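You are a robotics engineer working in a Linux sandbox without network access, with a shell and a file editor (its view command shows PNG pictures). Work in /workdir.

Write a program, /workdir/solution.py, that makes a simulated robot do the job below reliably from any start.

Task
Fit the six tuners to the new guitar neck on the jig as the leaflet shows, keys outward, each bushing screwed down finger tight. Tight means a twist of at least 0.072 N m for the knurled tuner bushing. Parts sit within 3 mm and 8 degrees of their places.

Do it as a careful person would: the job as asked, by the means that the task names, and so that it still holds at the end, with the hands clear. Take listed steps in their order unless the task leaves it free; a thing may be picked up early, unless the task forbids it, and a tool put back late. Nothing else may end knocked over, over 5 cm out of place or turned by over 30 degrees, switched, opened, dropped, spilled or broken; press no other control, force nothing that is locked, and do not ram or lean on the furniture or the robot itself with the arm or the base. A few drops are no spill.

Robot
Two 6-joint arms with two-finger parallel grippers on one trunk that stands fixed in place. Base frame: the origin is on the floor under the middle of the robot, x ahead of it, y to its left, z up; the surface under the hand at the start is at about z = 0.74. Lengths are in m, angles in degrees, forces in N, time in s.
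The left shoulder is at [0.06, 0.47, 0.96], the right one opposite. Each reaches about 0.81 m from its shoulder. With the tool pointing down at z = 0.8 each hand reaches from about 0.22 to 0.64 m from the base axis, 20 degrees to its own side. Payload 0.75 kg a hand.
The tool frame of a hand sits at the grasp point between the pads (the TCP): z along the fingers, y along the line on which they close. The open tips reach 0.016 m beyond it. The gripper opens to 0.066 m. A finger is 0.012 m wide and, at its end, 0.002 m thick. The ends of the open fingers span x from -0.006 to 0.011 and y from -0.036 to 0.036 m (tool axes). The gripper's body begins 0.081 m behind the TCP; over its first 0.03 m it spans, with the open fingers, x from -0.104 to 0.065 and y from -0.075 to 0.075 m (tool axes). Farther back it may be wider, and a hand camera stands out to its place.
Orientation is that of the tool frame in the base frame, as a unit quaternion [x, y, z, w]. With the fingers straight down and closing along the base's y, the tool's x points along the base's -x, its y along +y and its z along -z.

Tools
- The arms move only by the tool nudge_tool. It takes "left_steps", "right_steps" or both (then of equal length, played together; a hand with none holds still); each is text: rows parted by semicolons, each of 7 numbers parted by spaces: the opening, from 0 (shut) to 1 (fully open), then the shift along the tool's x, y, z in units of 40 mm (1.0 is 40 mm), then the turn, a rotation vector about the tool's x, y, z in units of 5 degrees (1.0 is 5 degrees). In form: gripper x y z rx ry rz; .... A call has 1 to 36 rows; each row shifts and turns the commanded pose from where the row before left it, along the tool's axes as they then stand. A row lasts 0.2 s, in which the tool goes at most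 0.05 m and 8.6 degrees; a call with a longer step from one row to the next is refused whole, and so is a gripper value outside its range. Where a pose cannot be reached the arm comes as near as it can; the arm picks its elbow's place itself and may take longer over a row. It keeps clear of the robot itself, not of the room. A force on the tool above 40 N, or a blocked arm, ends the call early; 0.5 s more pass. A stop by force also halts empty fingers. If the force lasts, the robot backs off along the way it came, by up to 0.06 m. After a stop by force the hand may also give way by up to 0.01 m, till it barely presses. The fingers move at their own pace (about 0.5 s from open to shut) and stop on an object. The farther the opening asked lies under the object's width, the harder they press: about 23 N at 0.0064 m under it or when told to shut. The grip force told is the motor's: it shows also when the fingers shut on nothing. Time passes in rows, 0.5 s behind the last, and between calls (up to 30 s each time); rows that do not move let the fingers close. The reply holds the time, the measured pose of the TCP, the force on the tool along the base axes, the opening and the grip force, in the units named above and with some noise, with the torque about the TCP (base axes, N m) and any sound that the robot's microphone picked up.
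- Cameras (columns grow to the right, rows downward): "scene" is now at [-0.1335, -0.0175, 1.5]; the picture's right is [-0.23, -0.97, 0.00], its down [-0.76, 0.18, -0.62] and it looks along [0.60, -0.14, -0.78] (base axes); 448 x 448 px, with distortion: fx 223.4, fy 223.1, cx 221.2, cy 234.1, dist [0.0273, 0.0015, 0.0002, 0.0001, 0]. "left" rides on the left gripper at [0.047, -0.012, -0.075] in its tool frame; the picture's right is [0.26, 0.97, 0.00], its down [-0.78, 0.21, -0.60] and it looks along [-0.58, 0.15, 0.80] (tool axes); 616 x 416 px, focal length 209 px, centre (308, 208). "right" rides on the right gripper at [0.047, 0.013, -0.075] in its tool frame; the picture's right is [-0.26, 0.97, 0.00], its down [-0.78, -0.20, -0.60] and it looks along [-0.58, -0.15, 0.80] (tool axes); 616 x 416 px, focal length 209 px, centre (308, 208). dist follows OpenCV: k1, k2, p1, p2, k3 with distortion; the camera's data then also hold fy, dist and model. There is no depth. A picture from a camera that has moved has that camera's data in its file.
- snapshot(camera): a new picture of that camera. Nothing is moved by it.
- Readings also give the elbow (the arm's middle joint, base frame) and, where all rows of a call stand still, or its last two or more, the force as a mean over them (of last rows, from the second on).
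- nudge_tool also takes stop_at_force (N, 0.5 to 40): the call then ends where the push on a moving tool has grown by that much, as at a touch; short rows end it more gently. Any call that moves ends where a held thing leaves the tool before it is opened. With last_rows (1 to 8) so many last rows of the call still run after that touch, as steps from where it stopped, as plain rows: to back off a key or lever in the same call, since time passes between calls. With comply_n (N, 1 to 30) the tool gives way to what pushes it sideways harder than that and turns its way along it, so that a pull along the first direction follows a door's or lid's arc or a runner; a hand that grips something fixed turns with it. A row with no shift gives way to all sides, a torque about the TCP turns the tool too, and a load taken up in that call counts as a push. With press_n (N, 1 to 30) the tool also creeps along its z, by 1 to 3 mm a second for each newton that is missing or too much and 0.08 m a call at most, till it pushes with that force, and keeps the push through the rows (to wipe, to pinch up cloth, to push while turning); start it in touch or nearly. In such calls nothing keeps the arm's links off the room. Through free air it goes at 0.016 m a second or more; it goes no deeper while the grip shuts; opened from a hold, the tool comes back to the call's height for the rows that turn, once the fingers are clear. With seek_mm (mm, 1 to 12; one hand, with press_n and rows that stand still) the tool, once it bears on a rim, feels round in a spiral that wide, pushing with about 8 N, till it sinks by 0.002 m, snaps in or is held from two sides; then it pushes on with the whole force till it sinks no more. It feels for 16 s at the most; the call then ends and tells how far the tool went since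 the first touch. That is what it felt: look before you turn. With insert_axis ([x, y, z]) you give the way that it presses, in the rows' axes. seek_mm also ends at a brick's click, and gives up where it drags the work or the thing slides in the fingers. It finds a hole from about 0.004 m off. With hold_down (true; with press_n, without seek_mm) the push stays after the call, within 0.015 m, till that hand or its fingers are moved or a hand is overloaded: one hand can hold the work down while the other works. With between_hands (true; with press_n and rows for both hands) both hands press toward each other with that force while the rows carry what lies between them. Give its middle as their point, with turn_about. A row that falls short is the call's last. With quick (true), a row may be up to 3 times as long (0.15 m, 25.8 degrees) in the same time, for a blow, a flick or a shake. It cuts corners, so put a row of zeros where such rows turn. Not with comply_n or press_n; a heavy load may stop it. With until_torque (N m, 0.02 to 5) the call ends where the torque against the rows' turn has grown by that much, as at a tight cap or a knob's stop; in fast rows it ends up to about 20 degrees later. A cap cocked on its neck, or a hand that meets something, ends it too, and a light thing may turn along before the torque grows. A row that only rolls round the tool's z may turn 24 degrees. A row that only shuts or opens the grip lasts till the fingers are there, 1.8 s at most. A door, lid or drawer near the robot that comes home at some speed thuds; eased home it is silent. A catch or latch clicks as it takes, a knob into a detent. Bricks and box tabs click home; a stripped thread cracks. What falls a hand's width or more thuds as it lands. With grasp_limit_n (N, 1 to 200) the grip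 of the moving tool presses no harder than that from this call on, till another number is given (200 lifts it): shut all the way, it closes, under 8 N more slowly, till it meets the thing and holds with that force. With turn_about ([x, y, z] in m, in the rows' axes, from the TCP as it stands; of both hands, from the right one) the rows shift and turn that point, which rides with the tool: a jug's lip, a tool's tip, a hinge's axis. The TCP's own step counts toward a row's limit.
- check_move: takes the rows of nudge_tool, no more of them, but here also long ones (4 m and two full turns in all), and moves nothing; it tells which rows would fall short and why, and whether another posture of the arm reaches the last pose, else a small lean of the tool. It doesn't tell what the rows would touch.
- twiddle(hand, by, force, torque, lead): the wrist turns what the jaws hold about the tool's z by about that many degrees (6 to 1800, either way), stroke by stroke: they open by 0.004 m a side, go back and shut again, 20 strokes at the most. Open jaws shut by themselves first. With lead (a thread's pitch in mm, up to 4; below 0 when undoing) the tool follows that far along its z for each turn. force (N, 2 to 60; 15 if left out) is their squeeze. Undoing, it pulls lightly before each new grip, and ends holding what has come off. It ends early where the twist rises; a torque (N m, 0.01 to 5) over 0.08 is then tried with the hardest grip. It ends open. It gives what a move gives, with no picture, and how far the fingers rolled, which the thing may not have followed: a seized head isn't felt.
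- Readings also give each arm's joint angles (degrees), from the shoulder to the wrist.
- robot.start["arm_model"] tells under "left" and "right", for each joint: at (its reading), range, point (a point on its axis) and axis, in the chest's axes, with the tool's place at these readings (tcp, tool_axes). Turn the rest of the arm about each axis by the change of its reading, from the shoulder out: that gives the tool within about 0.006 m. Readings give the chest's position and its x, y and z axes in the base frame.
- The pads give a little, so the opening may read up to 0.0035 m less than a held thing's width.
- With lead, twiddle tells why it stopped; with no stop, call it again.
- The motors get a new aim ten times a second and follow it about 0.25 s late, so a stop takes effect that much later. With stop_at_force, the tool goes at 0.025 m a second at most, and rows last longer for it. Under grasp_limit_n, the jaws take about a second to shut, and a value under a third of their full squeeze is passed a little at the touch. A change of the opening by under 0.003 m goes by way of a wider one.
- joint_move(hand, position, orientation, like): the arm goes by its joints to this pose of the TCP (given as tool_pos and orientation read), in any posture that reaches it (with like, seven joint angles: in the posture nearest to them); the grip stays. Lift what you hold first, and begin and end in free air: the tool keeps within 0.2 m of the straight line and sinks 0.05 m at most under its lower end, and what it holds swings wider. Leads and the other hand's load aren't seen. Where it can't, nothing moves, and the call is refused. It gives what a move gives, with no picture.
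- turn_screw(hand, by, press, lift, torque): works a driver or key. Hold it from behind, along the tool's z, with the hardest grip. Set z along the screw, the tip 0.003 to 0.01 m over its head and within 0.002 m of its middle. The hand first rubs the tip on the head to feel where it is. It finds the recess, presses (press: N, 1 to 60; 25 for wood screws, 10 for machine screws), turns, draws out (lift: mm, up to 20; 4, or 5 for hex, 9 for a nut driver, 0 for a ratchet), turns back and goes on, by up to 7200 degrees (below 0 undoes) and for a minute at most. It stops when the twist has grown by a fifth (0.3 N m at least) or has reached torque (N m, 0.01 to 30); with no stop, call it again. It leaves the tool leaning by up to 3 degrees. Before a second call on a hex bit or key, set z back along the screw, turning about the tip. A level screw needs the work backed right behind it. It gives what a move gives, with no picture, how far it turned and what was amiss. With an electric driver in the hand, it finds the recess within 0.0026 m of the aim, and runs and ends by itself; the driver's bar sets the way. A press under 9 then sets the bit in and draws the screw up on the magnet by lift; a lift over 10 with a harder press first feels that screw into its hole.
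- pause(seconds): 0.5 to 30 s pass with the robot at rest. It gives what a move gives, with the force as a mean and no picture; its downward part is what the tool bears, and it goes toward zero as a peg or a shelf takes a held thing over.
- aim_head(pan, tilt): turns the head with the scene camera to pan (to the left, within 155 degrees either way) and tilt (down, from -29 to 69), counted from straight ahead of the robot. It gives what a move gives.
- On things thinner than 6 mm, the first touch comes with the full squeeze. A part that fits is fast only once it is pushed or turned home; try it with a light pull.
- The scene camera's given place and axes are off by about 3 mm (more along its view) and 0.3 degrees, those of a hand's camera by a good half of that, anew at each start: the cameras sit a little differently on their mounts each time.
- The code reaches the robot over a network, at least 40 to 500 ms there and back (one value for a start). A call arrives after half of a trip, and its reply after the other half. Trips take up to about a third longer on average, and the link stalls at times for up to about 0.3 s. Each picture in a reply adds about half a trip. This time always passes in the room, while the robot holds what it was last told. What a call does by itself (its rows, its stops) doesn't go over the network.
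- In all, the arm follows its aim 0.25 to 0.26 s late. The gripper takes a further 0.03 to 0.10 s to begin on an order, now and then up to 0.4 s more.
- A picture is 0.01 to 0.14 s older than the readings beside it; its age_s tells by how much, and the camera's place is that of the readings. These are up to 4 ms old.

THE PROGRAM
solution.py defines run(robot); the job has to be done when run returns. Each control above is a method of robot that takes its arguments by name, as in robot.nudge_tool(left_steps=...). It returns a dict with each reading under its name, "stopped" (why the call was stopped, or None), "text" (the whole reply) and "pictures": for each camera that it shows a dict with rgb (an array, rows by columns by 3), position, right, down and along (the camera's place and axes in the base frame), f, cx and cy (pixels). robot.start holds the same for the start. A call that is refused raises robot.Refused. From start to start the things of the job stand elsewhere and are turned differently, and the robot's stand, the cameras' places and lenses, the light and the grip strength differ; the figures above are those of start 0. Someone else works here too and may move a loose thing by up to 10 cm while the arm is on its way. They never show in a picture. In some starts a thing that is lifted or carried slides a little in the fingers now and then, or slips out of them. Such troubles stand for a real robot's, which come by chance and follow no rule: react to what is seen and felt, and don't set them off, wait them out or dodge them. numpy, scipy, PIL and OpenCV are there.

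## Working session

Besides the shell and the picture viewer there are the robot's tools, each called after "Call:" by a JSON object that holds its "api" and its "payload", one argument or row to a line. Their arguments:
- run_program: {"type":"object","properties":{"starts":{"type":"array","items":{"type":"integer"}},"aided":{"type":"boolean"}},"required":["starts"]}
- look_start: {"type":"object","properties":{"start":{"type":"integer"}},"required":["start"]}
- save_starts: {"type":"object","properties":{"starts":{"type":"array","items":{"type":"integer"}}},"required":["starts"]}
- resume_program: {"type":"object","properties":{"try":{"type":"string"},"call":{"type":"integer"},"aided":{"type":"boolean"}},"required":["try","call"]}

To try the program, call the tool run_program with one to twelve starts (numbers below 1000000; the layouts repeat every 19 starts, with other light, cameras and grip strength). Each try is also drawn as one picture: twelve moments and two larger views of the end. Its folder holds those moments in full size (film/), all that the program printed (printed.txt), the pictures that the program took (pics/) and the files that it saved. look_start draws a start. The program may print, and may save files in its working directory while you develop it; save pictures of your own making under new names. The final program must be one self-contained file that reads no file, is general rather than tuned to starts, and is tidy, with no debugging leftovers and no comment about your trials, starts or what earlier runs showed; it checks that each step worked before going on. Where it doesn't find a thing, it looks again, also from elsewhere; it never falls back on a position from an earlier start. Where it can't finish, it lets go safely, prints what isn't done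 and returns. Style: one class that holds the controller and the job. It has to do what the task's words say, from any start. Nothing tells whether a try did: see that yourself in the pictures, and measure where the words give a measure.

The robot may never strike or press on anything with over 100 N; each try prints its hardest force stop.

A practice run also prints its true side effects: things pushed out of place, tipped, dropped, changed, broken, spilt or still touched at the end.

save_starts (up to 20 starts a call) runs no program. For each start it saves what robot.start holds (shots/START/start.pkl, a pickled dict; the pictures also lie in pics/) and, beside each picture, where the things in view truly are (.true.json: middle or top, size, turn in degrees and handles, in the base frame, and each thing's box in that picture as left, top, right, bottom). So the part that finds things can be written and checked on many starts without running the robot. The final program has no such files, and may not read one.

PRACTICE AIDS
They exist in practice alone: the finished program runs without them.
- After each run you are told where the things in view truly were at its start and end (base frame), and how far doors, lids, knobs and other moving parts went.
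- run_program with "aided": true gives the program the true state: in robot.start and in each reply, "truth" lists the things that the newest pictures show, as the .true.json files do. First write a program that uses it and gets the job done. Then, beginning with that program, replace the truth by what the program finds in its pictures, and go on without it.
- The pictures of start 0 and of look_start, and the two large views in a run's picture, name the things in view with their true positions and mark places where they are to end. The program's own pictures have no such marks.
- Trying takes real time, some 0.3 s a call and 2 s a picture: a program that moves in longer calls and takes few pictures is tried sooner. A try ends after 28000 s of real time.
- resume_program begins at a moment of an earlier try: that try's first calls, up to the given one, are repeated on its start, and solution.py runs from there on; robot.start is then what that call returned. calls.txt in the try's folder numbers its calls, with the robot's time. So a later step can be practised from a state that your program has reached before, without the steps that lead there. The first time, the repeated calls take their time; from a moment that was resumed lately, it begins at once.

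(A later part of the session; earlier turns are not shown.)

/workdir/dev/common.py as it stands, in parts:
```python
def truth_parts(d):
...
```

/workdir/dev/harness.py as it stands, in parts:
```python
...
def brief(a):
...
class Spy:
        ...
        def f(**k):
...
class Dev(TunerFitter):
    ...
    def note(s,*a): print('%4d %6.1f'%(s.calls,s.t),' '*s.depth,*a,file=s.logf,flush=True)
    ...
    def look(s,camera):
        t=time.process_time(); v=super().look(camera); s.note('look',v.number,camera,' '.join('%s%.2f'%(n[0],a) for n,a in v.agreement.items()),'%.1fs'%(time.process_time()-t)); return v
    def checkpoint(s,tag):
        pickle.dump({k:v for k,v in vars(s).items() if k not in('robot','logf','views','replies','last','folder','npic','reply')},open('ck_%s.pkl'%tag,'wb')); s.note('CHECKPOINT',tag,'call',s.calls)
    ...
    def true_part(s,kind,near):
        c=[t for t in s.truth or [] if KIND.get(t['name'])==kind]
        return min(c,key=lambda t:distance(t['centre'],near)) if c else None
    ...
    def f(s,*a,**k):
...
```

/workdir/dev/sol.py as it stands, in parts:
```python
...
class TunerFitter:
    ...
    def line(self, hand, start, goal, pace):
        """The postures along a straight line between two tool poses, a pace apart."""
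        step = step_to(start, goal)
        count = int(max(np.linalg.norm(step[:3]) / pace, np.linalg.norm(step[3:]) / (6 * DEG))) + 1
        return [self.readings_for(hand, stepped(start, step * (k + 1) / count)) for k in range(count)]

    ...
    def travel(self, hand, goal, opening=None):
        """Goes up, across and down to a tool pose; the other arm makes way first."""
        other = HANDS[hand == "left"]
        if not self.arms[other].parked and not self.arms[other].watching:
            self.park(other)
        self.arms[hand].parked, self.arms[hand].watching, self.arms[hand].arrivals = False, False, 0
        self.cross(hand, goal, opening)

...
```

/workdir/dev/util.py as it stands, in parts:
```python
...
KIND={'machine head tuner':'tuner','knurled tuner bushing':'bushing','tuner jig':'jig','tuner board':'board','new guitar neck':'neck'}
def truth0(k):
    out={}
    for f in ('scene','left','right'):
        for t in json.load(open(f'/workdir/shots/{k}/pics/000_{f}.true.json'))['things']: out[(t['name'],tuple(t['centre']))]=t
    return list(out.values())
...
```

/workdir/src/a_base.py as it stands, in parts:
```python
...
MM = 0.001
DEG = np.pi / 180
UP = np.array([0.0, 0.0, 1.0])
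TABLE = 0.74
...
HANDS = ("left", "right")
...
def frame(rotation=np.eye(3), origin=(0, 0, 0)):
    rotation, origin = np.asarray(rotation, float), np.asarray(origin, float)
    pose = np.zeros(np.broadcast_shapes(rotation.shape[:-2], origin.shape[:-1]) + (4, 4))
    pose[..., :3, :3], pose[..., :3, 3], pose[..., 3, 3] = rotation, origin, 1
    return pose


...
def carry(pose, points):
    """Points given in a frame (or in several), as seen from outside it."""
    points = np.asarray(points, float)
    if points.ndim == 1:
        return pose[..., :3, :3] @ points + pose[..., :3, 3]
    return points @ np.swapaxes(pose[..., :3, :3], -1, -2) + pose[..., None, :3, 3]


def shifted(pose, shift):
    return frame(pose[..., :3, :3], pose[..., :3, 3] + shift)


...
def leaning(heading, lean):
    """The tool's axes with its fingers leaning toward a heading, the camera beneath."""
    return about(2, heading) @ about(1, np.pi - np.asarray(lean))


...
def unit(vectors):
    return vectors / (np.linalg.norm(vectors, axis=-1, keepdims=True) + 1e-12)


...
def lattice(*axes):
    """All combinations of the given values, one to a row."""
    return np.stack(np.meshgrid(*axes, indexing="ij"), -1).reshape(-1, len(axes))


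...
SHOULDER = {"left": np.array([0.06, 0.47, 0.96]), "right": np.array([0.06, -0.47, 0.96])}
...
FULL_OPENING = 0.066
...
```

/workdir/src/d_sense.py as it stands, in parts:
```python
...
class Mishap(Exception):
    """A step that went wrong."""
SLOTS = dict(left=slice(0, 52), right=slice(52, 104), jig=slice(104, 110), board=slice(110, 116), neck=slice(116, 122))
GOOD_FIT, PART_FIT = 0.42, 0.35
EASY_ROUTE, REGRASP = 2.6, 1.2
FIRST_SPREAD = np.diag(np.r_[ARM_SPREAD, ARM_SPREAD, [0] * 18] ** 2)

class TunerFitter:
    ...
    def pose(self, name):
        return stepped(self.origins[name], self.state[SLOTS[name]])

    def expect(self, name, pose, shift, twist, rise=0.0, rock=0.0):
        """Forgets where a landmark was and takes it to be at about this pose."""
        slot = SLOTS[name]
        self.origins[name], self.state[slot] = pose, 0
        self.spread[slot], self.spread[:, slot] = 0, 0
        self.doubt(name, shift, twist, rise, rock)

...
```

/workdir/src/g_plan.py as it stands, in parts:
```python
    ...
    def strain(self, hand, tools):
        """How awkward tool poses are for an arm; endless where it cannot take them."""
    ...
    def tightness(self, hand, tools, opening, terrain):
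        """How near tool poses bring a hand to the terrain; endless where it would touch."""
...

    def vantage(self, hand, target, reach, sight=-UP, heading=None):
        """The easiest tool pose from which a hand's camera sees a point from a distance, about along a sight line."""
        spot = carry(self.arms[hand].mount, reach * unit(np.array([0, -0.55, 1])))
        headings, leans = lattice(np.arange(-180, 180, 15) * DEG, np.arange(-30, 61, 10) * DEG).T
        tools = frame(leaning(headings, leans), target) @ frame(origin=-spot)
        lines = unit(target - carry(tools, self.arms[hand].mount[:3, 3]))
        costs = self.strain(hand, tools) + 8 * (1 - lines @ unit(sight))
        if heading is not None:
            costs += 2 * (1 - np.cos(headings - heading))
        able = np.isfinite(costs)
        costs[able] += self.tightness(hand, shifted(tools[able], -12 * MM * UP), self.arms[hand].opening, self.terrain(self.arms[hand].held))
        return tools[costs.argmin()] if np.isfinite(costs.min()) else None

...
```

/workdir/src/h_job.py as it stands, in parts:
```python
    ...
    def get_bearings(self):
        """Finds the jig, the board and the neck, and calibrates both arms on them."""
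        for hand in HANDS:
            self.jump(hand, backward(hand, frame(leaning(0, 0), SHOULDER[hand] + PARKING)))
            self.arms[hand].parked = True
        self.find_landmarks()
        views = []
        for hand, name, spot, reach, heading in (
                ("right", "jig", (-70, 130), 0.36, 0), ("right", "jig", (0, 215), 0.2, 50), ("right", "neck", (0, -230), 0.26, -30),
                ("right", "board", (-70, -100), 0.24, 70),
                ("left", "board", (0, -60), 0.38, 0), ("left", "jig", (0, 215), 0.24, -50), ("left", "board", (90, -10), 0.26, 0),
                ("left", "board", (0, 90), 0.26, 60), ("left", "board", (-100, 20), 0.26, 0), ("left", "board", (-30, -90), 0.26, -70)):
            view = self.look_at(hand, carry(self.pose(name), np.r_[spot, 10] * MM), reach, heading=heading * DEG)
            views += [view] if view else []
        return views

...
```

```bash
cd /workdir; cat tools/build.py dev/harness.py dev/common.py dev/util.py dev/t3.py; ls dev runs shots cache; nproc; free -g
```

```text
"""build.py [harness.py]: joins src/*.py into solution.py (and dev/sol.py for offline tests)."""
import glob,sys,os
text=''.join(open(f).read() for f in sorted(glob.glob('/workdir/src/[a-z]_*.py')))
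open('/workdir/dev/sol.py','w').write(text)
if len(sys.argv)>1:
    if sys.argv[1]!='final':
        for f in sys.argv[1:]: text+='\n\n'+open(f).read()
    compile(text,'solution.py','exec')
    open('/workdir/solution.py','w').write(text)
print(len(text.split('\n')),'lines')
import os, pickle, time, traceback, copy
np.set_printoptions(precision=2, suppress=True, linewidth=200)
KIND={'machine head tuner':'tuner','knurled tuner bushing':'bushing','tuner jig':'jig','tuner board':'board','new guitar neck':'neck'}
def tpose(t):
    k=KIND[t['name']]; R=about(2,(t['yaw']+90)*DEG); c=np.array(t['centre'],float)
    if k=='tuner': return frame(R,c-R@[.0135,0,0]+[0,0,t['foot_top_z'][0]-c[2]])
    return frame(R,[c[0],c[1],t['foot_top_z'][0]])
def fmt(s): return '(%s | %s)'%(' '.join('%.1f'%(x/MM) for x in s[:3]),' '.join('%.1f'%(x/DEG) for x in s[3:]))
def brief(a):
    if isinstance(a,Record) and hasattr(a,'kind'): return '%s@%s'%(a.kind,np.round(a.pose[:3,3]/MM).astype(int))
    if isinstance(a,np.ndarray) and a.shape==(4,4): return '%s/%.0f'%(np.round(a[:3,3]/MM).astype(int),180-tilt(a)/DEG)
    if isinstance(a,np.ndarray) and a.shape==(3,): return str(np.round(a/MM,1))
    if isinstance(a,Record) and hasattr(a,'legs'): return 'leg(%s n%d c%.1f %s)'%(a.hand,a.legs,a.cost,brief(a.tool))
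    if isinstance(a,Record) and hasattr(a,'image'): return 'view%d'%a.number
    if isinstance(a,(float,np.floating)): return '%.4g'%a
    if isinstance(a,(tuple,list)): return '['+' '.join(map(brief,a[:6]))+']'
    return str(a)[:60]
class Spy:
    def __init__(s,robot,dev): s.r=robot; s.dev=dev; s.start=robot.start; s.Refused=robot.Refused
    def __getattr__(s,name):
        def f(**k):
            d=s.dev; d.calls+=1; r=getattr(s.r,name)(**k)
            if 'truth' in r and name=='snapshot': d.truth=r['truth']
            if 't' in r: d.t=r['t']
            if name!='snapshot':
                h='left' if 'left_steps' in k or k.get('hand')=='left' else 'right'
                extra=[l for l in r['text'].split('\n') if not l.startswith(('left','right','chest','t:','head'))]
                extra=[l for l in extra if not l.startswith('stops so')]
                if r['stopped'] or extra: d.note('  !',name,*(extra or [r['stopped']]))
                d.replies.append((d.calls,name,k,{a:b for a,b in r.items() if a not in('pictures','truth','text')}))
            return r
        return f
class Dev(TunerFitter):
    TRACE=()
    def __init__(s,robot):
        s.calls=0; s.t=0; s.views=[]; s.replies=[]; s.truth=robot.start.get('truth'); s.depth=0; s.npic=0; s.folder=os.getcwd()
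        s.logf=open('log.txt','w'); ck=globals().get('RESUME')
        if ck and 't' in robot.start and robot.start['t']>1:
            s.robot,s.reply=Spy(robot,s),robot.start; s.restore('/workdir/runs/'+(ck if isinstance(ck,str) else ck(robot.start['t'],int(s.folder.split('start')[-1].split('_')[0])))+'.pkl')
        else: super().__init__(Spy(robot,s))
    def note(s,*a): print('%4d %6.1f'%(s.calls,s.t),' '*s.depth,*a,file=s.logf,flush=True)
    def snapshot(s,camera):
        v=super().snapshot(camera); s.npic+=1; v.number=s.npic; s.flush(); s.last=v; return v
    def flush(s):
        v=getattr(s,'last',None)
        if v is not None:
            s.views.append(dict(number=v.number,camera=v.camera,pose=v.pose,tool=getattr(v,'tool',None),focal=v.focal,centre=v.centre,call=s.calls,
                width=s.reply.get(v.camera+'_width'),joints=getattr(v,'joints',None),truth=getattr(v,'truth',None),**getattr(v,'then',{})))
        s.last=None
    def mark(s,v):
        v.truth=s.truth; v.then=dict(marks={n:s.pose(n) for n in s.origins},parts=[(p.kind,s.place_of(p),p.seat) for p in s.parts],agreement=dict(getattr(v,'agreement',{})),
                    held=[i for i,p in enumerate(s.parts) if any(a.held is p for a in s.arms.values())])
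    def order(s,control,**k):
        if getattr(s,'last',None) is not None and not hasattr(s.last,'then'): s.mark(s.last)
        return super().order(control,**k)
    def look(s,camera):
        t=time.process_time(); v=super().look(camera); s.note('look',v.number,camera,' '.join('%s%.2f'%(n[0],a) for n,a in v.agreement.items()),'%.1fs'%(time.process_time()-t)); return v
    def checkpoint(s,tag):
        pickle.dump({k:v for k,v in vars(s).items() if k not in('robot','logf','views','replies','last','folder','npic','reply')},open('ck_%s.pkl'%tag,'wb')); s.note('CHECKPOINT',tag,'call',s.calls)
    def restore(s,path):
        vars(s).update(pickle.load(open(path,'rb'))); s.depth=0
    def finish(s):
        if getattr(s,'last',None) is not None and not hasattr(s.last,'then'): s.mark(s.last)
        s.flush(); pickle.dump(dict(views=s.views,replies=s.replies),open('views.pkl','wb'))
    def true_part(s,kind,near):
        c=[t for t in s.truth or [] if KIND.get(t['name'])==kind]
        return min(c,key=lambda t:distance(t['centre'],near)) if c else None
def traced(name):
    inner=getattr(TunerFitter,name)
    def f(s,*a,**k):
        quiet=name in('arrive','refit','measure_grip','route','grip')
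        if not quiet: s.note(name,*map(brief,a))
        s.depth+=1
        try: r=inner(s,*a,**k)
        except Mishap as e: s.note('MISHAP',e); raise
        finally: s.depth-=1
        if quiet:
            more=''
            if name=='measure_grip': g=s.arms[a[0]].held; more='pinch %s axis %s'%(brief(carry(g.grip,PINCH_POINT[g.kind])),g.grip[:3,2].round(3)*100)
            if name=='grip': more='width %.1f force %.1f'%(s.reply[a[0]+'_width']/MM,s.reply[a[0]+'_finger_force'])
            s.note(name,*map(brief,a),'->',brief(r),more)
        return r
    setattr(Dev,name,f)
for _n in 'arrive refit measure_grip route grip pick release fetch park'.split():
    if hasattr(TunerFitter,_n): traced(_n)
def run(robot):
    d=Dev(robot)
    try: experiment(d)
    except Exception: d.note(traceback.format_exc()); print(traceback.format_exc()[-400:])
    finally: d.finish()
def truth_parts(d):
    seen={}
    for v in d.views+[dict(truth=d.truth)]:
        for t in v['truth'] or []:
            if KIND.get(t['name']) in('tuner','bushing'): seen[tuple(np.round(t['centre'],2))]=t
    b=[t for v in d.views for t in v['truth'] or [] if t['name']=='tuner board'][0]; d.gauge=(d.pose('board')[:3,3]-b['centre'])*(1,1,0)
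    for t in seen.values():
        P=shifted(tpose(t),d.gauge)
        if t['tilt']>170: P=P@frame(about(0,np.pi),[0,0,.015])
        if all(distance(p.pose[:3,3],P[:3,3])>.01 for p in d.parts): d.parts.append(Record(kind=KIND[t['name']],pose=P,seat=None,tilt=t['tilt']))
def tr(d,part):
    t=d.true_part(part.kind,d.place_of(part)[:3,3]); return (t['centre'],t['yaw'],t['tilt'],t['foot_top_z']) if t else None
from sol import *
import sol,pickle,json,time
np.set_printoptions(precision=3,suppress=True,linewidth=200)
KIND={'machine head tuner':'tuner','knurled tuner bushing':'bushing','tuner jig':'jig','tuner board':'board','new guitar neck':'neck'}
def truth0(k):
    out={}
    for f in ('scene','left','right'):
        for t in json.load(open(f'/workdir/shots/{k}/pics/000_{f}.true.json'))['things']: out[(t['name'],tuple(t['centre']))]=t
    return list(out.values())
def tpose(t):
    k=KIND[t['name']]; R=about(2,(t['yaw']+90)*DEG); c=np.array(t['centre'],float)
    if k in('jig','board'):
        if R[1,1]<0: R=R@about(2,np.pi)
        return frame(R,[c[0],c[1],TABLE])
    if k=='neck':
        if R[1,1]<0: R=R@about(2,np.pi)
        return frame(R,c+R@[0,.2703,0]+[0,0,t['foot_top_z'][0]-c[2]])
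    if k=='tuner': return frame(R,c-R@[.0135,0,0]+[0,0,t['foot_top_z'][0]-c[2]])
    return frame(R,[c[0],c[1],t['foot_top_z'][0]])
def fmt(s): return '(%s mm | %s deg)'%(' '.join('%.1f'%(x/MM) for x in s[:3]),' '.join('%.2f'%(x/DEG) for x in s[3:]))
def draw(view,items,scale=2,crop=None):
    im=cv2.resize(view.image.clip(0,255).astype(np.uint8),None,fx=scale,fy=scale,interpolation=cv2.INTER_CUBIC)
    for body,pose,col in items:
        e=outline(body,carry(inverse(pose),view.pose[:3,3])); px=project(view,carry(pose,e.points)); ok=shows(view,px) if col!=(0,255,255) else shows(view,px,0*view.hidden)
        for u in (px[ok]+.5)*scale-.5: cv2.circle(im,(int(u[0]*8),int(u[1]*8)),6,col,-1,shift=3)
    if crop is not None:
        c,h=crop; x,y=((np.array(c)+.5)*scale).astype(int); h=int(h*scale)
        im=cv2.copyMakeBorder(im,2*h,2*h,2*h,2*h,cv2.BORDER_CONSTANT); x=np.clip(x,-h,im.shape[1]-3*h); y=np.clip(y,-h,im.shape[0]-3*h); im=im[y+h:y+3*h,x+h:x+3*h]
    return im
def grid(ims,cols,out='/tmp/m.png'):
    h=max(i.shape[0] for i in ims);w=max(i.shape[1] for i in ims)
    W=np.zeros((h*((len(ims)+cols-1)//cols),w*cols,3),np.uint8)
    for k,i in enumerate(ims): W[k//cols*h:k//cols*h+i.shape[0],k%cols*w:k%cols*w+i.shape[1]]=i
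    cv2.imwrite(out,W[...,::-1])
class Fake:
    def __init__(s,start): s.start=start; s.now=start
    def snapshot(s,camera): return s.now
import glob
class Run:
    def __init__(s,run):
        s.D=pickle.load(open(f'/workdir/runs/{run}/views.pkl','rb')); s.views={v['number']:v for v in s.D['views']}; s.replies=s.D['replies']
        s.files=sorted((f for f in glob.glob(f'/workdir/runs/{run}/pics/*.png') if not f.split('/')[-1].startswith('000')),key=lambda f:int(f.split('/')[-1].split('_')[0]))
        s.files=s.files[len(s.files)-len(s.views):] if len(s.files)>len(s.views) else s.files
    def view(s,n,grow=4):
        d=s.views[n]; im=cv2.imread(s.files[n-1])[...,::-1].astype(np.float32)
        v=Record(image=im,hidden=np.zeros(im.shape[:2],np.uint8),**d)
        if v.camera in HANDS: v.fingers=finger_shape(v.width); paint(v.hidden,v,v.fingers.blocks,v.tool,1,grow=grow)
        return v
    def show(s,n,scale=2,crop=None,plain=False):
        v=s.view(n); items=[]
        if not plain and hasattr(v,'marks'):
            items=[(SHAPES[k],p,(255,0,255)) for k,p in v.marks.items()]+[(SHAPES[k],p,(0,255,0) if i in v.held else (255,0,0)) for i,(k,p,seat) in enumerate(v.parts)]
        im=draw(v,items,scale,crop); cv2.putText(im,str(n),(4,16),0,.6,(255,255,0),2); return im
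from util import *
import sys
def world(k):
    S=pickle.load(open(f'/workdir/shots/{k}/start.pkl','rb')); f=TunerFitter(Fake(S)); T=truth0(k)
    for t in T:
        n=KIND.get(t['name'])
        if n in LANDMARKS: f.expect(n,tpose(t),0,0)
        elif n:
            P=tpose(t)
            if t['tilt']>60:
                R=about(2,np.random.rand()*6.28)@about(0 if n=='tuner' and t['tilt']<100 else 1,t['tilt']*DEG*(-1 if n=='tuner' else 1))
                P=shifted(grounded(n,frame(R)),np.r_[t['centre'][:2],t['foot_top_z'][0]])
            f.parts.append(Record(kind=n,pose=P,seat=None,tilt=t['tilt']))
    f.stand=f.pose('neck'); return f
if __name__=='__main__':
  for k in map(int,sys.argv[1:]):
    f=world(k); print('layout',k,f.pose('jig')[:2,3])
    for kind in ('tuner','bushing'):
        ps=[p for p in f.parts if p.kind==kind]; seats=sorted(range(6),key=lambda s:-min(distance(f.seat_pose(kind,s)[:2,3],SHOULDER[h][:2]) for h in HANDS))
        for p,s in zip(ps,seats):
            t=time.time(); l=f.route(p,shifted(f.seat_pose(kind,s),(kind=='bushing')*6*MM*UP)); t=time.time()-t; p.seat=s; arc=''
            if kind=='bushing': h,a=f.stroke_arc(p); arc='arc %s %d lean %.0f elbow %.0f'%(h[0],len(a)*5-5,180-tilt(a[0])/DEG,np.min(backward(h,f.seat_pose(kind,s)@a)[:,2])/DEG)
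            print('  ',kind[0],p.tilt,s,l and '%s n%d c%.1f'%(l.hand[0],l.legs,l.cost),'%.1fs'%t,arc)
        f.expect('neck',f.neck_seat(),0,0)
cache:
cal7.pkl

dev:
__pycache__
ba.py
cal1.py
cal2.py
cal3.py
cal4.py
cal5.py
cal6.py
cal6b.py
cal7.py
col1.py
common.py
data.py
fit1.py
fit2.py
fit3.py
fr1.py
geo.py
harness.py
kin.py
look1.py
rig.py
show.py
sol.py
t1.py
t2.py
t3.py
t4.py
t5.py
util.py
x1.py
x2.py
x3.py
x4.py
x5.py
x6.py
x7.py
x8.py

runs:
002_start0
003_start0
004_start1
004_start12
004_start6
004_start7
005_start0
005_start16
005_start9
006_start0
006_start16
006_start6
006_start9
007_start0
007_start1
007_start2
007_start3
007_start4
008_start7
009_start14
009_start26
009_start7
010_start1
010_start14
010_start7
011_start0
011_start1
011_start2
012_start1
012_start14
012_start7
013_start7
014_start7
015_start7
016_start7
017_start7

shots:
0
1
10
11
12
13
14
15
16
17
18
2
3
4
5
6
7
8
9
2
               total        used        free      shared  buff/cache   available
Mem:               3           0           3           0           0           3
Swap:              0           0           0
```

```bash
cd /workdir; cat dev/x4.py; echo ------; cat dev/x5.py; echo ------; cat dev/x8.py; echo -----; cat dev/data.py dev/show.py
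```

```text
def insert(d,h,part,seat,off=(0,0)):
    S=lambda: d.seat_pose('tuner',seat)
    goal=lambda z: shifted(S()@inverse(part.grip),np.r_[off,z]*MM)
    rel=lambda: fmt(step_to(S(),d.place_of(part)))
    d.settle(h,goal(6.5),0.4*MM); at=rel()
    d.sink(h,d.place_of(part)[2,3]-S()[2,3]+2*MM); before=rel()
    d.doubt('jig',.3*MM,.05*DEG)
    d.measure_grip(h,d.look(h),1); d.note('RESULT',at,before,rel(),tr(d,part),d.pose('jig')[:2,3]*1000)
    return (d.place_of(part)-S())[2,3]<1.7*MM
def experiment(d):
    k=int(d.folder.split('start')[-1])
    d.get_bearings(); truth_parts(d); d.checkpoint('survey')
    tuners=[p for p in d.parts if p.kind=='tuner' and p.tilt<3]
    if k in(14,1):
        seat=1; part=tuners[0]; h=d.fetch(part,d.seat_pose('tuner',seat)).hand
        d.travel(h,shifted(d.seat_pose('tuner',seat)@inverse(part.grip),14*MM*UP)); d.note(d.joints(h)/DEG)
        for i in range(16):
            d.measure_grip(h,d.look(h),1); insert(d,h,part,seat); d.rise(h,14*MM)
        return
    for seat,part in zip(range(6),tuners):
        h=d.fetch(part,d.seat_pose('tuner',seat)).hand
        d.travel(h,shifted(d.seat_pose('tuner',seat)@inverse(part.grip),14*MM*UP)); d.note(d.joints(h)/DEG)
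        for i in range(8):
            d.measure_grip(h,d.look(h),1)
            if insert(d,h,part,seat): break
            d.rise(h,10*MM)
        d.release(h); part.seat=seat
        d.look(h); d.note('AFTER',tr(d,part))
    d.park(h); d.checkpoint('tuners')
------
RESUME='012_start7/ck_tuners'
def tn(d,name='new guitar neck'):
    t=[t for t in d.truth if t['name']==name]; return t and (t[0]['centre'],t[0]['yaw'],t[0]['tilt'],t[0]['foot_top_z'])
def experiment(d):
    h='right'; arm=d.arms[h]
    G=lambda: d.pose('jig')@frame(origin=np.array([0,POCKETS[0][1],JIG_TOP+HOUSING_TOP-4])*MM)
    rel=lambda: fmt(step_to(G(),d.pose('neck')))
    hs,ls=lattice(np.array([-90,90])*DEG,np.arange(-35,26,5)*DEG).T
    grasps=frame(leaning(hs,ls),np.array([0,-290,15])*MM)
    cost=d.strain(h,d.pose('neck')@grasps)+d.strain(h,G()@grasps); k=cost.argmin(); grasp=grasps[k]; d.note(hs[k]/DEG,ls[k]/DEG,cost)
    d.look_at('left',carry(d.pose('jig'),np.array([0,215,45])*MM),.2,np.array([0,-1,-1.2])); d.arms['left'].watching=True
    d.travel(h,shifted(d.pose('neck')@grasp,50*MM*UP),FULL_OPENING); d.look(h)
    d.settle(h,shifted(d.pose('neck')@grasp,14*MM*UP),1*MM); d.sink(h,13*MM); d.grip(h,0)
    d.note(fmt(step_to(d.pose('neck')@grasp,d.tool(h))),d.reply['right_force'],d.reply['right_ft_torque'])
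    grip=inverse(d.tool(h))@d.pose('neck'); start=d.pose('neck'); d.checkpoint('neckgrip')
    def watch(cams,s=1):
        nonlocal grip
        d.expect('neck',d.tool(h)@grip,s*MM,.3*s*DEG,s*MM,.3*s*DEG)
        for c in cams: d.look(c)
        new=inverse(d.tool(h))@d.pose('neck'); d.note('NECK',rel(),'moved',fmt(step_to(d.tool(h)@grip,d.pose('neck'))),tn(d),d.reply['right_force'],d.reply['right_ft_torque'],(d.joints(h)-arm.aim)/DEG); grip=new
    d.rise(h,35*MM); watch(['right','left'],3)
    d.glide(h,shifted(start,65*MM*UP)@inverse(grip)); watch(['right','left'])
    d.glide(h,shifted(G(),62*MM*UP)@inverse(grip)); arm.arrivals=0
    for z in (50,42,38):
        d.settle(h,shifted(G(),z*MM*UP)@inverse(grip),.7*MM); watch(['right','left'])
    d.checkpoint('neckhover')
    for dz in (14,14,8,8,8):
        d.sink(h,dz*MM); d.doubt('jig',.3*MM,.05*DEG); watch(['right','left'])
    d.grip(h,FULL_OPENING); d.rise(h,60*MM); d.doubt('neck',1*MM,.3*DEG,1*MM,.3*DEG); d.look('left'); d.look('right'); d.note('END',rel(),tn(d))
    d.look_at(h,carry(d.pose('jig'),np.array([0,-290,45])*MM),.15); d.note('END',rel(),tn(d))
    d.arms['left'].watching=False; d.park(h); d.checkpoint('neck')
------
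RESUME=lambda t,k:'014_start7/ck_bhover' if t<490 else '014_start7/ck_bon'
def experiment(d):
    h='right'; arm=d.arms[h]; part=arm.held; S=lambda: d.seat_pose('bushing',5)
    if d.reply['t']<490:
        rel=lambda: (d.place_of(part)[:3,3]-S()[:3,3])/MM
        T0=d.tool(h); rng=np.random.default_rng(0)
        for i in range(26):
            off=(0.6,1.1,1.6)[i%3]*np.array([np.cos(i*2.4),np.sin(i*2.4)])+(.4,-.3)
            goal=shifted(T0,S()[:3,3]+np.r_[off,27]*MM-(T0@part.grip)[:3,3])
            d.settle(h,goal,.7*MM); a=rel(); d.sink(h,3*MM); b=rel(); d.sink(h,7*MM); c=rel(); d.grip(h,0)
            d.note('TRY',off,a,b,c,rel()); d.rise(h,14*MM)
            if i%6==5: d.measure_grip(h,d.look(h),1); d.note(tr(d,part))
        return
    P=d.place_of(part); axis=P[:3,3].copy(); base=shifted(d.reply and d.tool(h),0); part.pose=P; arm.held=None
    base=T=d.tool(h)
    tq=lambda: '%.3f'%(d.tool(h)[:3,2]@d.reply[h+'_ft_torque'])
    d.jump(h,d.joints(h)); d.grip(h,22*MM)
    def swing(a,b,still=0,**o):
        p=[d.readings_for(h,swung(base,-UP*t*DEG,axis)) for t in np.linspace(a,b,int(abs(b-a)/7.8)+2)[1:]]
        return d.follow(h,p+p[-1:]*still,**o)
    now=0
    for i,lim in enumerate((15,20,20,26,26,32,32,200,200,200)):
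        d.grip(h,22*MM); swing(now,-70,3); t0=tq(); d.grip(h,0,grasp_limit_n=lim); w=d.reply[h+'_width']; f=d.reply[h+'_finger_force']; ts=[]
        for k in range(3):
            swing(-70+20*k,-50+20*k,3); ts.append(tq())
        for k in range(3): d.order('pause',seconds=.5); ts.append(tq())
        now=-10; d.grip(h,22*MM); d.look(h); t=d.true_part('tuner',(.458,-.152,.781))
        d.note('STROKE',lim,w,f,t0,*ts,tr(d,part),t['centre'],t['yaw'],t['tilt'])
-----
import pickle,numpy as np,cv2,sys
from kin import *
np.set_printoptions(precision=3,suppress=True,linewidth=200)
def shots(run):
    L=pickle.load(open(f'/workdir/runs/{run}/log.pkl','rb')); out=[]
    for i,e in enumerate(L):
        if e['name']=='snapshot':
            h=e['args']['camera']; p=e['r']['pictures'][h]
            out.append(dict(h=h,img=p['rgb'],C=np.array(p['position']),R=np.array([p['right'],p['down'],p['along']]).T,r=e['last'],cmd=e['cmd'],pic=p,truth=e['r'].get('truth'),tag=e['tag'],i=i))
    return out
F=209.2
def proj(C,R,X):
    c=(np.asarray(X)-C)@R
    return np.stack([308+F*c[...,0]/c[...,2],208+F*c[...,1]/c[...,2]],-1)
def ortho(s,c,z,half=0.08,res=0.0002,C=None,R=None):
    n=int(2*half/res); a=half-np.arange(n)*res
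    X=np.stack(np.broadcast_arrays(c[0]+a[:,None],c[1]+a[None,:],z),-1)
    u=proj(s['C'] if C is None else C,s['R'] if R is None else R,X).astype(np.float32)
    return cv2.remap(s['img'],u[...,0],u[...,1],cv2.INTER_CUBIC)
def grid(ims,cols,out='/tmp/m.png'):
    h=max(i.shape[0] for i in ims);w=max(i.shape[1] for i in ims)
    W=np.zeros((h*((len(ims)+cols-1)//cols),w*cols,3),np.uint8)
    for k,i in enumerate(ims): W[k//cols*h:k//cols*h+i.shape[0],k%cols*w:k%cols*w+i.shape[1]]=i
    cv2.imwrite(out,W[...,::-1])
def closeups():
    K=pickle.load(open('/workdir/cache/cal7.pkl','rb')); out=[]
    for run in dict.fromkeys(k['run'] for k in K):
        S={s['i']:s for s in shots(run)}
        out+=[dict(S[k['i']],**k) for k in K if k['run']==run]
    return out
import json
def truth0(k):
    out={}
    for f in ('scene','left','right'):
        d=json.load(open(f'/workdir/shots/{k}/pics/000_{f}.true.json')); d=d if isinstance(d,list) else d['things']
        for t in d: out[(t['name'],tuple(t['centre']))]=t
    return list(out.values())
from util import *
import sys
# show.py run cols scale crop(x,y,h or -) n1 n2p ...   (p: plain)
R=Run(sys.argv[1]); cols=int(sys.argv[2]); sc=float(sys.argv[3]); c=sys.argv[4]
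ims=[]
for a in sys.argv[5:]:
    im=R.show(int(a.rstrip('p')),sc,None,a.endswith('p'))
    if c!='-':
        x0,y0,x1,y1=(int(int(x)*sc) for x in c.split(',')); im=im[y0:y1,x0:x1].copy(); cv2.putText(im,a,(4,16),0,.6,(255,255,0),2)
    ims.append(im)
grid(ims,cols)
```

```bash
cd /workdir; python - <<'E'
p='src/d_sense.py'; s=open(p).read()
s=s.replace("GOOD_FIT, PART_FIT = 0.42, 0.35\nEASY_ROUTE, REGRASP = 2.6, 1.2\n","GOOD_FIT, PART_FIT = 0.42, 0.5\nEASY_ROUTE, REGRASP, SLANT = 3.0, 1.5, 0.7\nARC_STEP, SQUEEZE = 5 * DEG, 21\n")
open(p,'w').write(s)
E
python tools/build.py; cd dev; time python t3.py 14 16 9 13
```

```text
1442 lines
layout 14 [ 0.595 -0.175]
   t 0 2 l n1 c2.8 0.1s 
   t 0 1 l n1 c2.1 0.1s 
   t 0 5 l n1 c2.0 0.1s 
   t 35 0 l n2 c3.5 0.8s 
   t 0 4 l n1 c1.8 0.1s 
   t 0 3 l n1 c1.0 0.1s 
   b 0 2 l n1 c2.7 0.1s arc r 30 lean 48 elbow 43
   b 0 1 l n1 c1.8 0.1s arc l 55 lean 48 elbow 49
   b 0 5 l n1 c1.6 0.1s arc r 55 lean 43 elbow 50
   b 0 0 l n1 c1.3 0.1s arc l 70 lean 43 elbow 50
   b 0 4 l n1 c1.4 0.1s arc l 70 lean 43 elbow 57
   b 0 3 l n1 c1.1 0.1s arc l 70 lean 37 elbow 61Traceback (most recent call last):
  File "/workdir/dev/t3.py", line 17, in <module>
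    f=world(k); print('layout',k,f.pose('jig')[:2,3])
                                 ~~~~~~^^^^^^^
  File "/workdir/dev/sol.py", line 820, in pose
    return stepped(self.origins[name], self.state[SLOTS[name]])
                   ~~~~~~~~~~~~^^^^^^
KeyError: 'jig'

real	0m3.084s
user	0m2.954s
sys	0m0.208s
```

```bash
cd /workdir/dev; python - <<'E'
from util import *
for k in range(19):
    T=truth0(k); 
    print(k,[ (KIND[t['name']],t['centre'][:2]) for t in T if KIND.get(t['name']) in('jig','board')], 't',[round(t['tilt']) for t in T if KIND.get(t['name'])=='tuner'],'b',[round(t['tilt']) for t in T if KIND.get(t['name'])=='bushing'])
print(set(t['name'] for t in T))
E
```

```text
0 [('board', [0.475, 0.165]), ('jig', [0.545, -0.275])] t [0, 0, 0, 0, 0, 0] b [90, 0, 0, 0, 0, 0]
1 [('jig', [0.545, -0.275]), ('board', [0.475, 0.165])] t [0, 0, 0, 0, 0, 0] b [0, 0, 0, 0, 0, 0]
2 [('board', [0.475, 0.165]), ('jig', [0.545, -0.275])] t [25, 0, 0, 0, 0, 16] b [0, 0, 0, 0, 0]
3 [('board', [0.475, 0.165]), ('jig', [0.545, -0.275])] t [106, 0, 0, 0, 37, 0] b [0, 0, 0, 0, 0, 0]
4 [('board', [0.525, 0.215])] t [14, 0, 0, 0, 0, 0] b [0, 0, 0, 0, 0]
5 [('board', [0.475, 0.165])] t [0, 0, 15, 42, 15, 0] b [0, 0, 0, 0, 0]
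6 [('board', [0.525, 0.215]), ('jig', [0.595, -0.225])] t [0, 0, 0, 0, 0, 0] b [0, 0, 0, 0, 0, 180]
7 [('board', [0.425, 0.115]), ('jig', [0.495, -0.325])] t [0, 0, 0, 0, 0, 0] b [0, 0, 0, 180, 0, 180]
8 [('board', [0.475, 0.165])] t [19, 0, 0, 0, 0, 26] b [0, 0, 180, 0, 0, 0]
9 [('board', [0.525, 0.315]), ('jig', [0.595, -0.125])] t [107, 0, 0, 15, 0, 0] b [0, 90, 0, 0, 0, 69]
10 [('jig', [0.545, -0.325]), ('board', [0.475, 0.115])] t [0, 0, 0, 0, 0, 14] b [0, 90, 0, 90, 0, 0]
11 [('jig', [0.545, -0.175]), ('board', [0.475, 0.265])] t [0, 0, 0, 0, 107, 0] b [0, 0, 0, 0, 0, 0]
12 [('board', [0.475, 0.265]), ('jig', [0.545, -0.175])] t [0, 0, 0, 0, 0, 0] b [0, 0, 0, 180, 0, 0]
13 [('board', [0.474, 0.166])] t [0, 23, 24, 0, 0, 90] b [0, 0, 0, 0, 0, 180]
14 [('board', [0.525, 0.265]), ('jig', [0.595, -0.175])] t [0, 0, 0, 35, 0, 0] b [0, 0, 0, 0, 0, 0]
15 [('board', [0.475, 0.165])] t [107, 0, 0, 0, 0, 36] b [90, 0, 0, 0, 0, 0]
16 [('board', [0.55, 0.209])] t [0, 0, 0, 90, 0, 0] b [180, 0, 0, 0, 0]
17 [('jig', [0.545, -0.225]), ('board', [0.475, 0.215])] t [0, 90, 0, 16, 16, 0] b [0, 0, 0, 0, 0, 0]
18 [('board', [0.475, 0.315]), ('jig', [0.545, -0.125])] t [0, 0, 0, 22, 0, 0] b [0, 0, 0, 0, 0, 0]
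{'knurled tuner bushing', 'machine head tuner', 'tuner board', 'tuner jig', 'neck board', 'new guitar neck'}
```

```bash
cd /workdir/dev; python - <<'E'
p='t3.py'; s=open(p).read()
s=s.replace("    f.stand=f.pose('neck'); return f","    if 'jig' not in f.origins: f.expect('jig',frame(origin=np.r_[(f.pose('board')[:2,3]+(.07,-.44)-(.045,.025)+.02)//.05*.05+(.045,.025),TABLE]),0,0)\n    if 'neck' not in f.origins: f.expect('neck',shifted(f.pose('jig'),(-.155,.27,.027)),0,0)\n    f.stand=f.pose('neck'); return f")
open(p,'w').write(s)
E
time python t3.py 16 9 13 6 3 0
```

```text
layout 16 [ 0.595 -0.225]
   t 0 1 l n1 c3.5 0.9s 
   t 0 0 l n2 c3.7 0.9s 
   t 0 2 None 0.9s 
   t 90 4 l n1 c3.2 3.9s 
   t 0 3 l n1 c1.2 0.1s 
   t 0 5 l n2 c5.6 0.8s 
   b 180 1 l n2 c8.5 8.3s arc r 40 lean 48 elbow 43
   b 0 0 r n2 c4.3 0.3s arc l 40 lean 48 elbow 50
   b 0 2 r n1 c1.7 0.1s arc r 55 lean 43 elbow 46
   b 0 4 l n1 c1.7 0.1s arc r 55 lean 43 elbow 52
   b 0 3 l n1 c1.2 0.1s arc l 70 lean 43 elbow 54
layout 9 [ 0.595 -0.125]
   t 107 2 None 3.8s 
   t 0 1 l n1 c2.0 0.1s 
   t 0 5 l n1 c1.2 0.1s 
   t 15 0 l n2 c3.4 1.0s 
   t 0 4 l n1 c1.5 0.1s 
   t 0 3 l n2 c2.9 0.8s 
   b 0 2 l n1 c1.8 0.1s arc l 40 lean 43 elbow 49
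   b 90 1 l n2 c4.2 17.8s arc l 70 lean 43 elbow 52
   b 0 5 l n1 c1.2 0.1s arc l 70 lean 37 elbow 52
   b 0 0 l n1 c1.2 0.1s arc l 70 lean 37 elbow 57
   b 0 4 l n1 c1.0 0.1s arc l 90 lean 37 elbow 56
   b 69 3 l n1 c3.5 2.6s arc l 90 lean 30 elbow 61
layout 13 [ 0.545 -0.275]
   t 0 0 l n1 c1.9 0.1s 
   t 23 1 l n2 c3.7 1.0s 
   t 24 3 l n2 c3.7 0.9s 
   t 0 2 l n2 c3.4 0.9s 
   t 0 4 l n1 c2.1 0.1s 
   t 90 5 l n1 c4.7 3.7s 
   b 0 0 l n1 c1.9 0.1s arc r 55 lean 43 elbow 53
   b 0 1 r n1 c1.0 0.2s arc r 70 lean 37 elbow 57
   b 0 3 r n1 c0.9 0.1s arc r 70 lean 37 elbow 61
   b 0 2 l n2 c2.5 0.5s arc r 90 lean 37 elbow 61
   b 0 4 r n1 c0.7 0.1s arc r 90 lean 30 elbow 59
   b 180 5 l n2 c7.9 8.5s arc r 90 lean 22 elbow 64
layout 6 [ 0.595 -0.225]
   t 0 1 l n1 c3.1 0.8s 
   t 0 0 l n1 c1.8 0.1s 
   t 0 2 l n2 c6.5 1.6s 
   t 0 4 l n2 c3.6 0.9s 
   t 0 3 l n1 c1.2 0.1s 
   t 0 5 l n2 c3.4 1.4s 
   b 0 1 l n1 c2.9 0.1s arc r 40 lean 48 elbow 43
   b 0 0 l n1 c2.0 0.1s arc l 40 lean 48 elbow 50
   b 0 2 l n2 c3.5 0.3s arc r 55 lean 43 elbow 46
   b 0 4 l n1 c1.8 0.1s arc r 55 lean 43 elbow 52
   b 0 3 l n1 c1.4 0.1s arc l 70 lean 43 elbow 54
   b 180 5 l n2 c8.0 8.1s arc r 70 lean 37 elbow 54
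layout 3 [ 0.545 -0.275]
   t 106 0 None 3.8s 
   t 0 1 r n1 c1.6 0.1s 
   t 0 3 l n1 c1.0 0.1s 
   t 0 2 l n2 c3.5 0.9s 
   t 37 4 l n1 c2.3 0.1s 
   t 0 5 l n2 c4.9 0.9s 
   b 0 0 r n1 c1.7 0.1s arc r 55 lean 43 elbow 53
   b 0 1 r n1 c1.3 0.2s arc r 70 lean 37 elbow 57
   b 0 3 r n1 c1.0 0.2s arc r 70 lean 37 elbow 61
   b 0 2 l n2 c4.0 0.5s arc r 90 lean 37 elbow 61
   b 0 4 l n1 c2.5 0.1s arc r 90 lean 30 elbow 59
   b 0 5 r n1 c2.4 0.2s arc r 90 lean 22 elbow 64
layout 0 [ 0.545 -0.275]
   t 0 0 l n1 c1.9 0.1s 
   t 0 1 l n1 c3.0 0.8s 
   t 0 3 r n1 c0.8 0.1s 
   t 0 2 l n2 c3.4 1.0s 
   t 0 4 r n1 c0.7 0.1s 
   t 0 5 r n1 c0.9 0.1s 
   b 90 0 None 4.3s arc r 55 lean 43 elbow 53
   b 0 1 l n2 c2.7 0.5s arc r 70 lean 37 elbow 57
   b 0 3 l n1 c1.3 0.2s arc r 70 lean 37 elbow 61
   b 0 2 r n1 c1.7 0.2s arc r 90 lean 37 elbow 61
   b 0 4 l n1 c1.8 0.1s arc r 90 lean 30 elbow 59
   b 0 5 l n1 c2.8 0.1s arc r 90 lean 22 elbow 64
real	1m30.548s
user	1m29.715s
sys	0m0.780s
```

```bash
cd /workdir
cd dev; python show.py 012_start14 2 1.5 - 5p 6p 8p 9p 10p 11p
```

```text
(no output)
```

View /tmp/m.png

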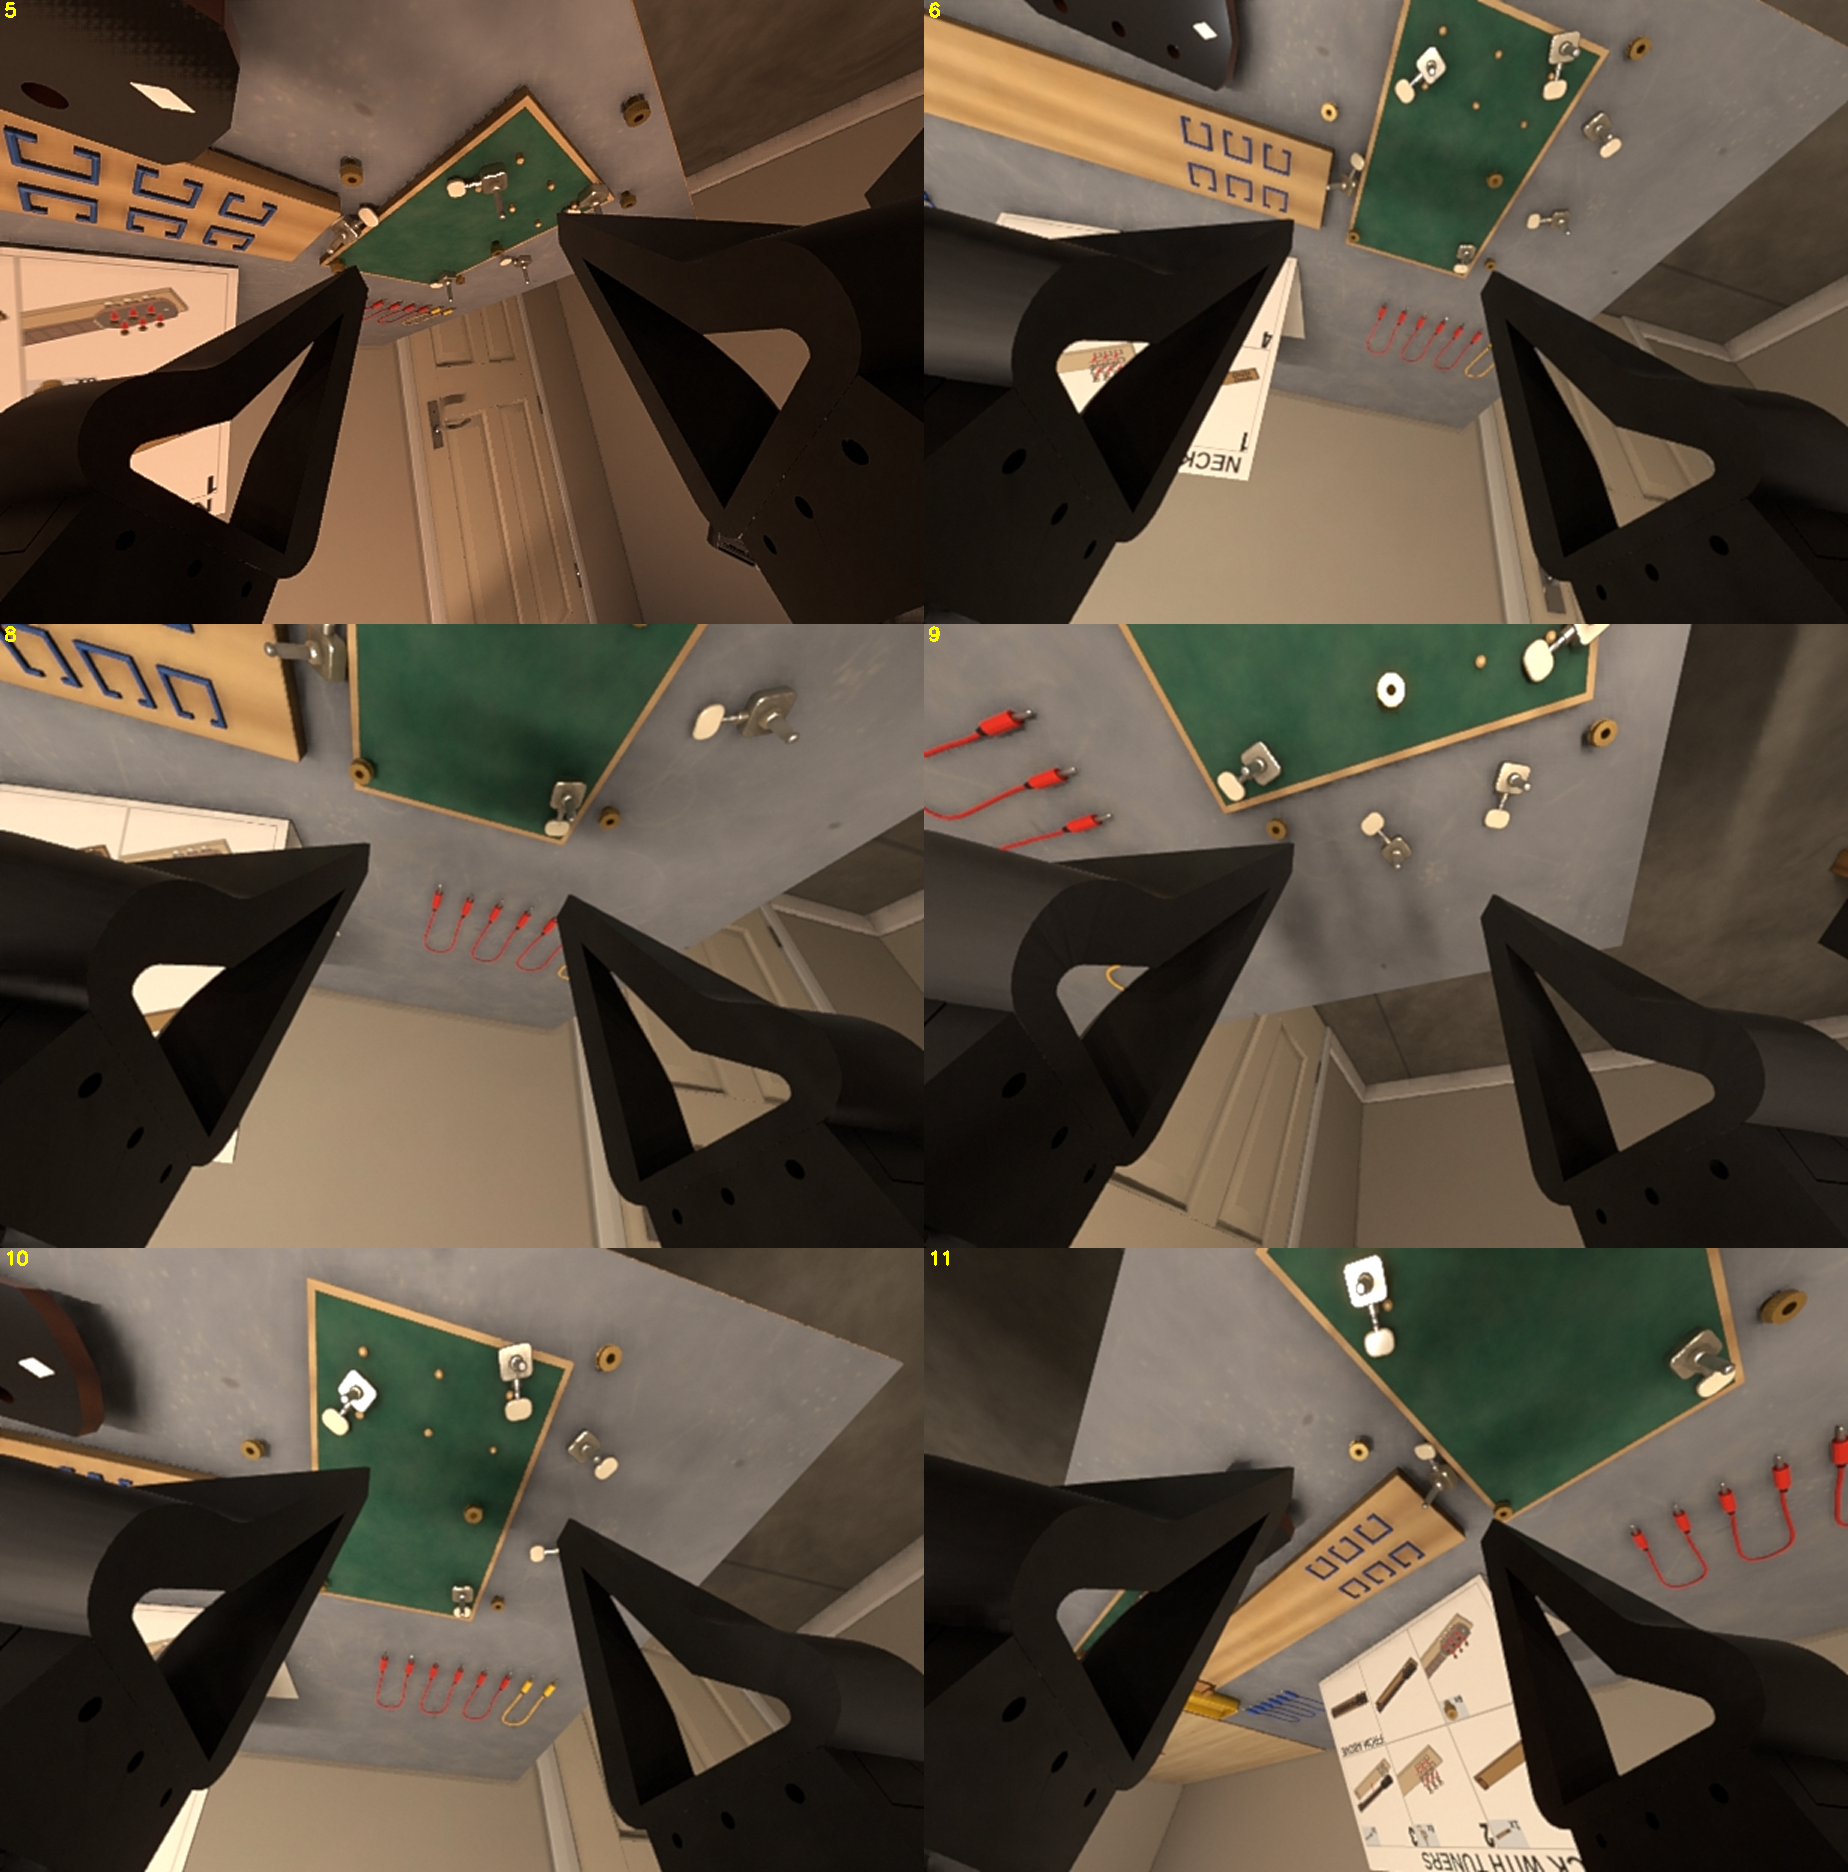

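```bash
cd /workdir; python - <<'E'
p='src/g_plan.py'; s=open(p).read()
a=s.index("    def vantage(")
s=s[:a]+'''    def vantage(self, hands, target, reach, sight, heading):
        """The hand and the tool pose from which a point is best seen from a distance, about along a sight line."""
        headings, leans, farther = lattice(np.arange(-180, 180, 15) * DEG, np.arange(-30, 61, 10) * DEG, (1, 1.2, 1.45, 1.8)).T
        terrain, choices = np.maximum(self.terrain(), TABLE + 50 * MM), []
        for hand in hands:
            mount = self.arms[hand].mount
            spots = carry(mount, reach * farther[:, None] * unit(np.array([0, -0.55, 1])))
            tools = frame(leaning(headings, leans), target) @ frame(origin=-spots)
            lines = unit(target - carry(tools, mount[:3, 3]))
            costs = self.strain(hand, tools) + 8 * (1 - lines @ unit(sight)) + 3 * (farther - 1) + self.arms[hand].parked
            if heading is not None:
                costs += 2 * (1 - np.cos(headings - heading))
            best = np.argsort(costs)[:400]
            costs = costs[best] + self.tightness(hand, shifted(tools[best], -10 * MM * UP), FULL_OPENING, terrain)
            choices.append((costs.min(), hand, tools[best[costs.argmin()]]))
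        cost, hand, tool = min(choices, key=lambda choice: choice[0])
        if not np.isfinite(cost):
            raise Mishap("a place is out of sight")
        return hand, tool

    def look_at(self, target, reach, sight=-UP, hands=HANDS, heading=None):
        hand, tool = self.vantage(hands, target, reach, sight, heading)
        self.travel(hand, tool, FULL_OPENING)
        return self.look(hand)
'''
open(p,'w').write(s)
p='src/h_job.py'; s=open(p).read()
s=s.replace('''            view = self.look_at(hand, carry(self.pose(name), np.r_[spot, 10] * MM), reach, heading=heading * DEG)
            views += [view] if view else []
''','''            views.append(self.look_at(carry(self.pose(name), np.r_[spot, 10] * MM), reach, hands=[hand], heading=heading * DEG))
''')
open(p,'w').write(s)
E
cat > dev/x9.py <<'E'
def experiment(d):
    d.get_bearings(); truth_parts(d); parts,d.parts=d.parts,[]; d.checkpoint('survey')
    for p in sorted(parts,key=lambda p:np.arctan2(p.pose[1,3]-.47,p.pose[0,3])):
        c=carry(p.pose,[.03,0,.006] if p.kind=='tuner' else [0,0,.008])
        t=d.true_part(p.kind,c)
        v=d.look_at(c,.13); d.note('PART',p.kind,p.tilt,v.number,brief(c),brief(v.pose[:3,3]-c))
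        way=unit((c-SHOULDER[v.camera])*(1,1,0))
        v=d.look_at(c,.13,way-UP,hands=[v.camera]); d.note('PART',p.kind,p.tilt,v.number,brief(c),brief(v.pose[:3,3]-c))
E
python tools/build.py dev/harness.py dev/common.py dev/x9.py
```

```text
1562 lines
```

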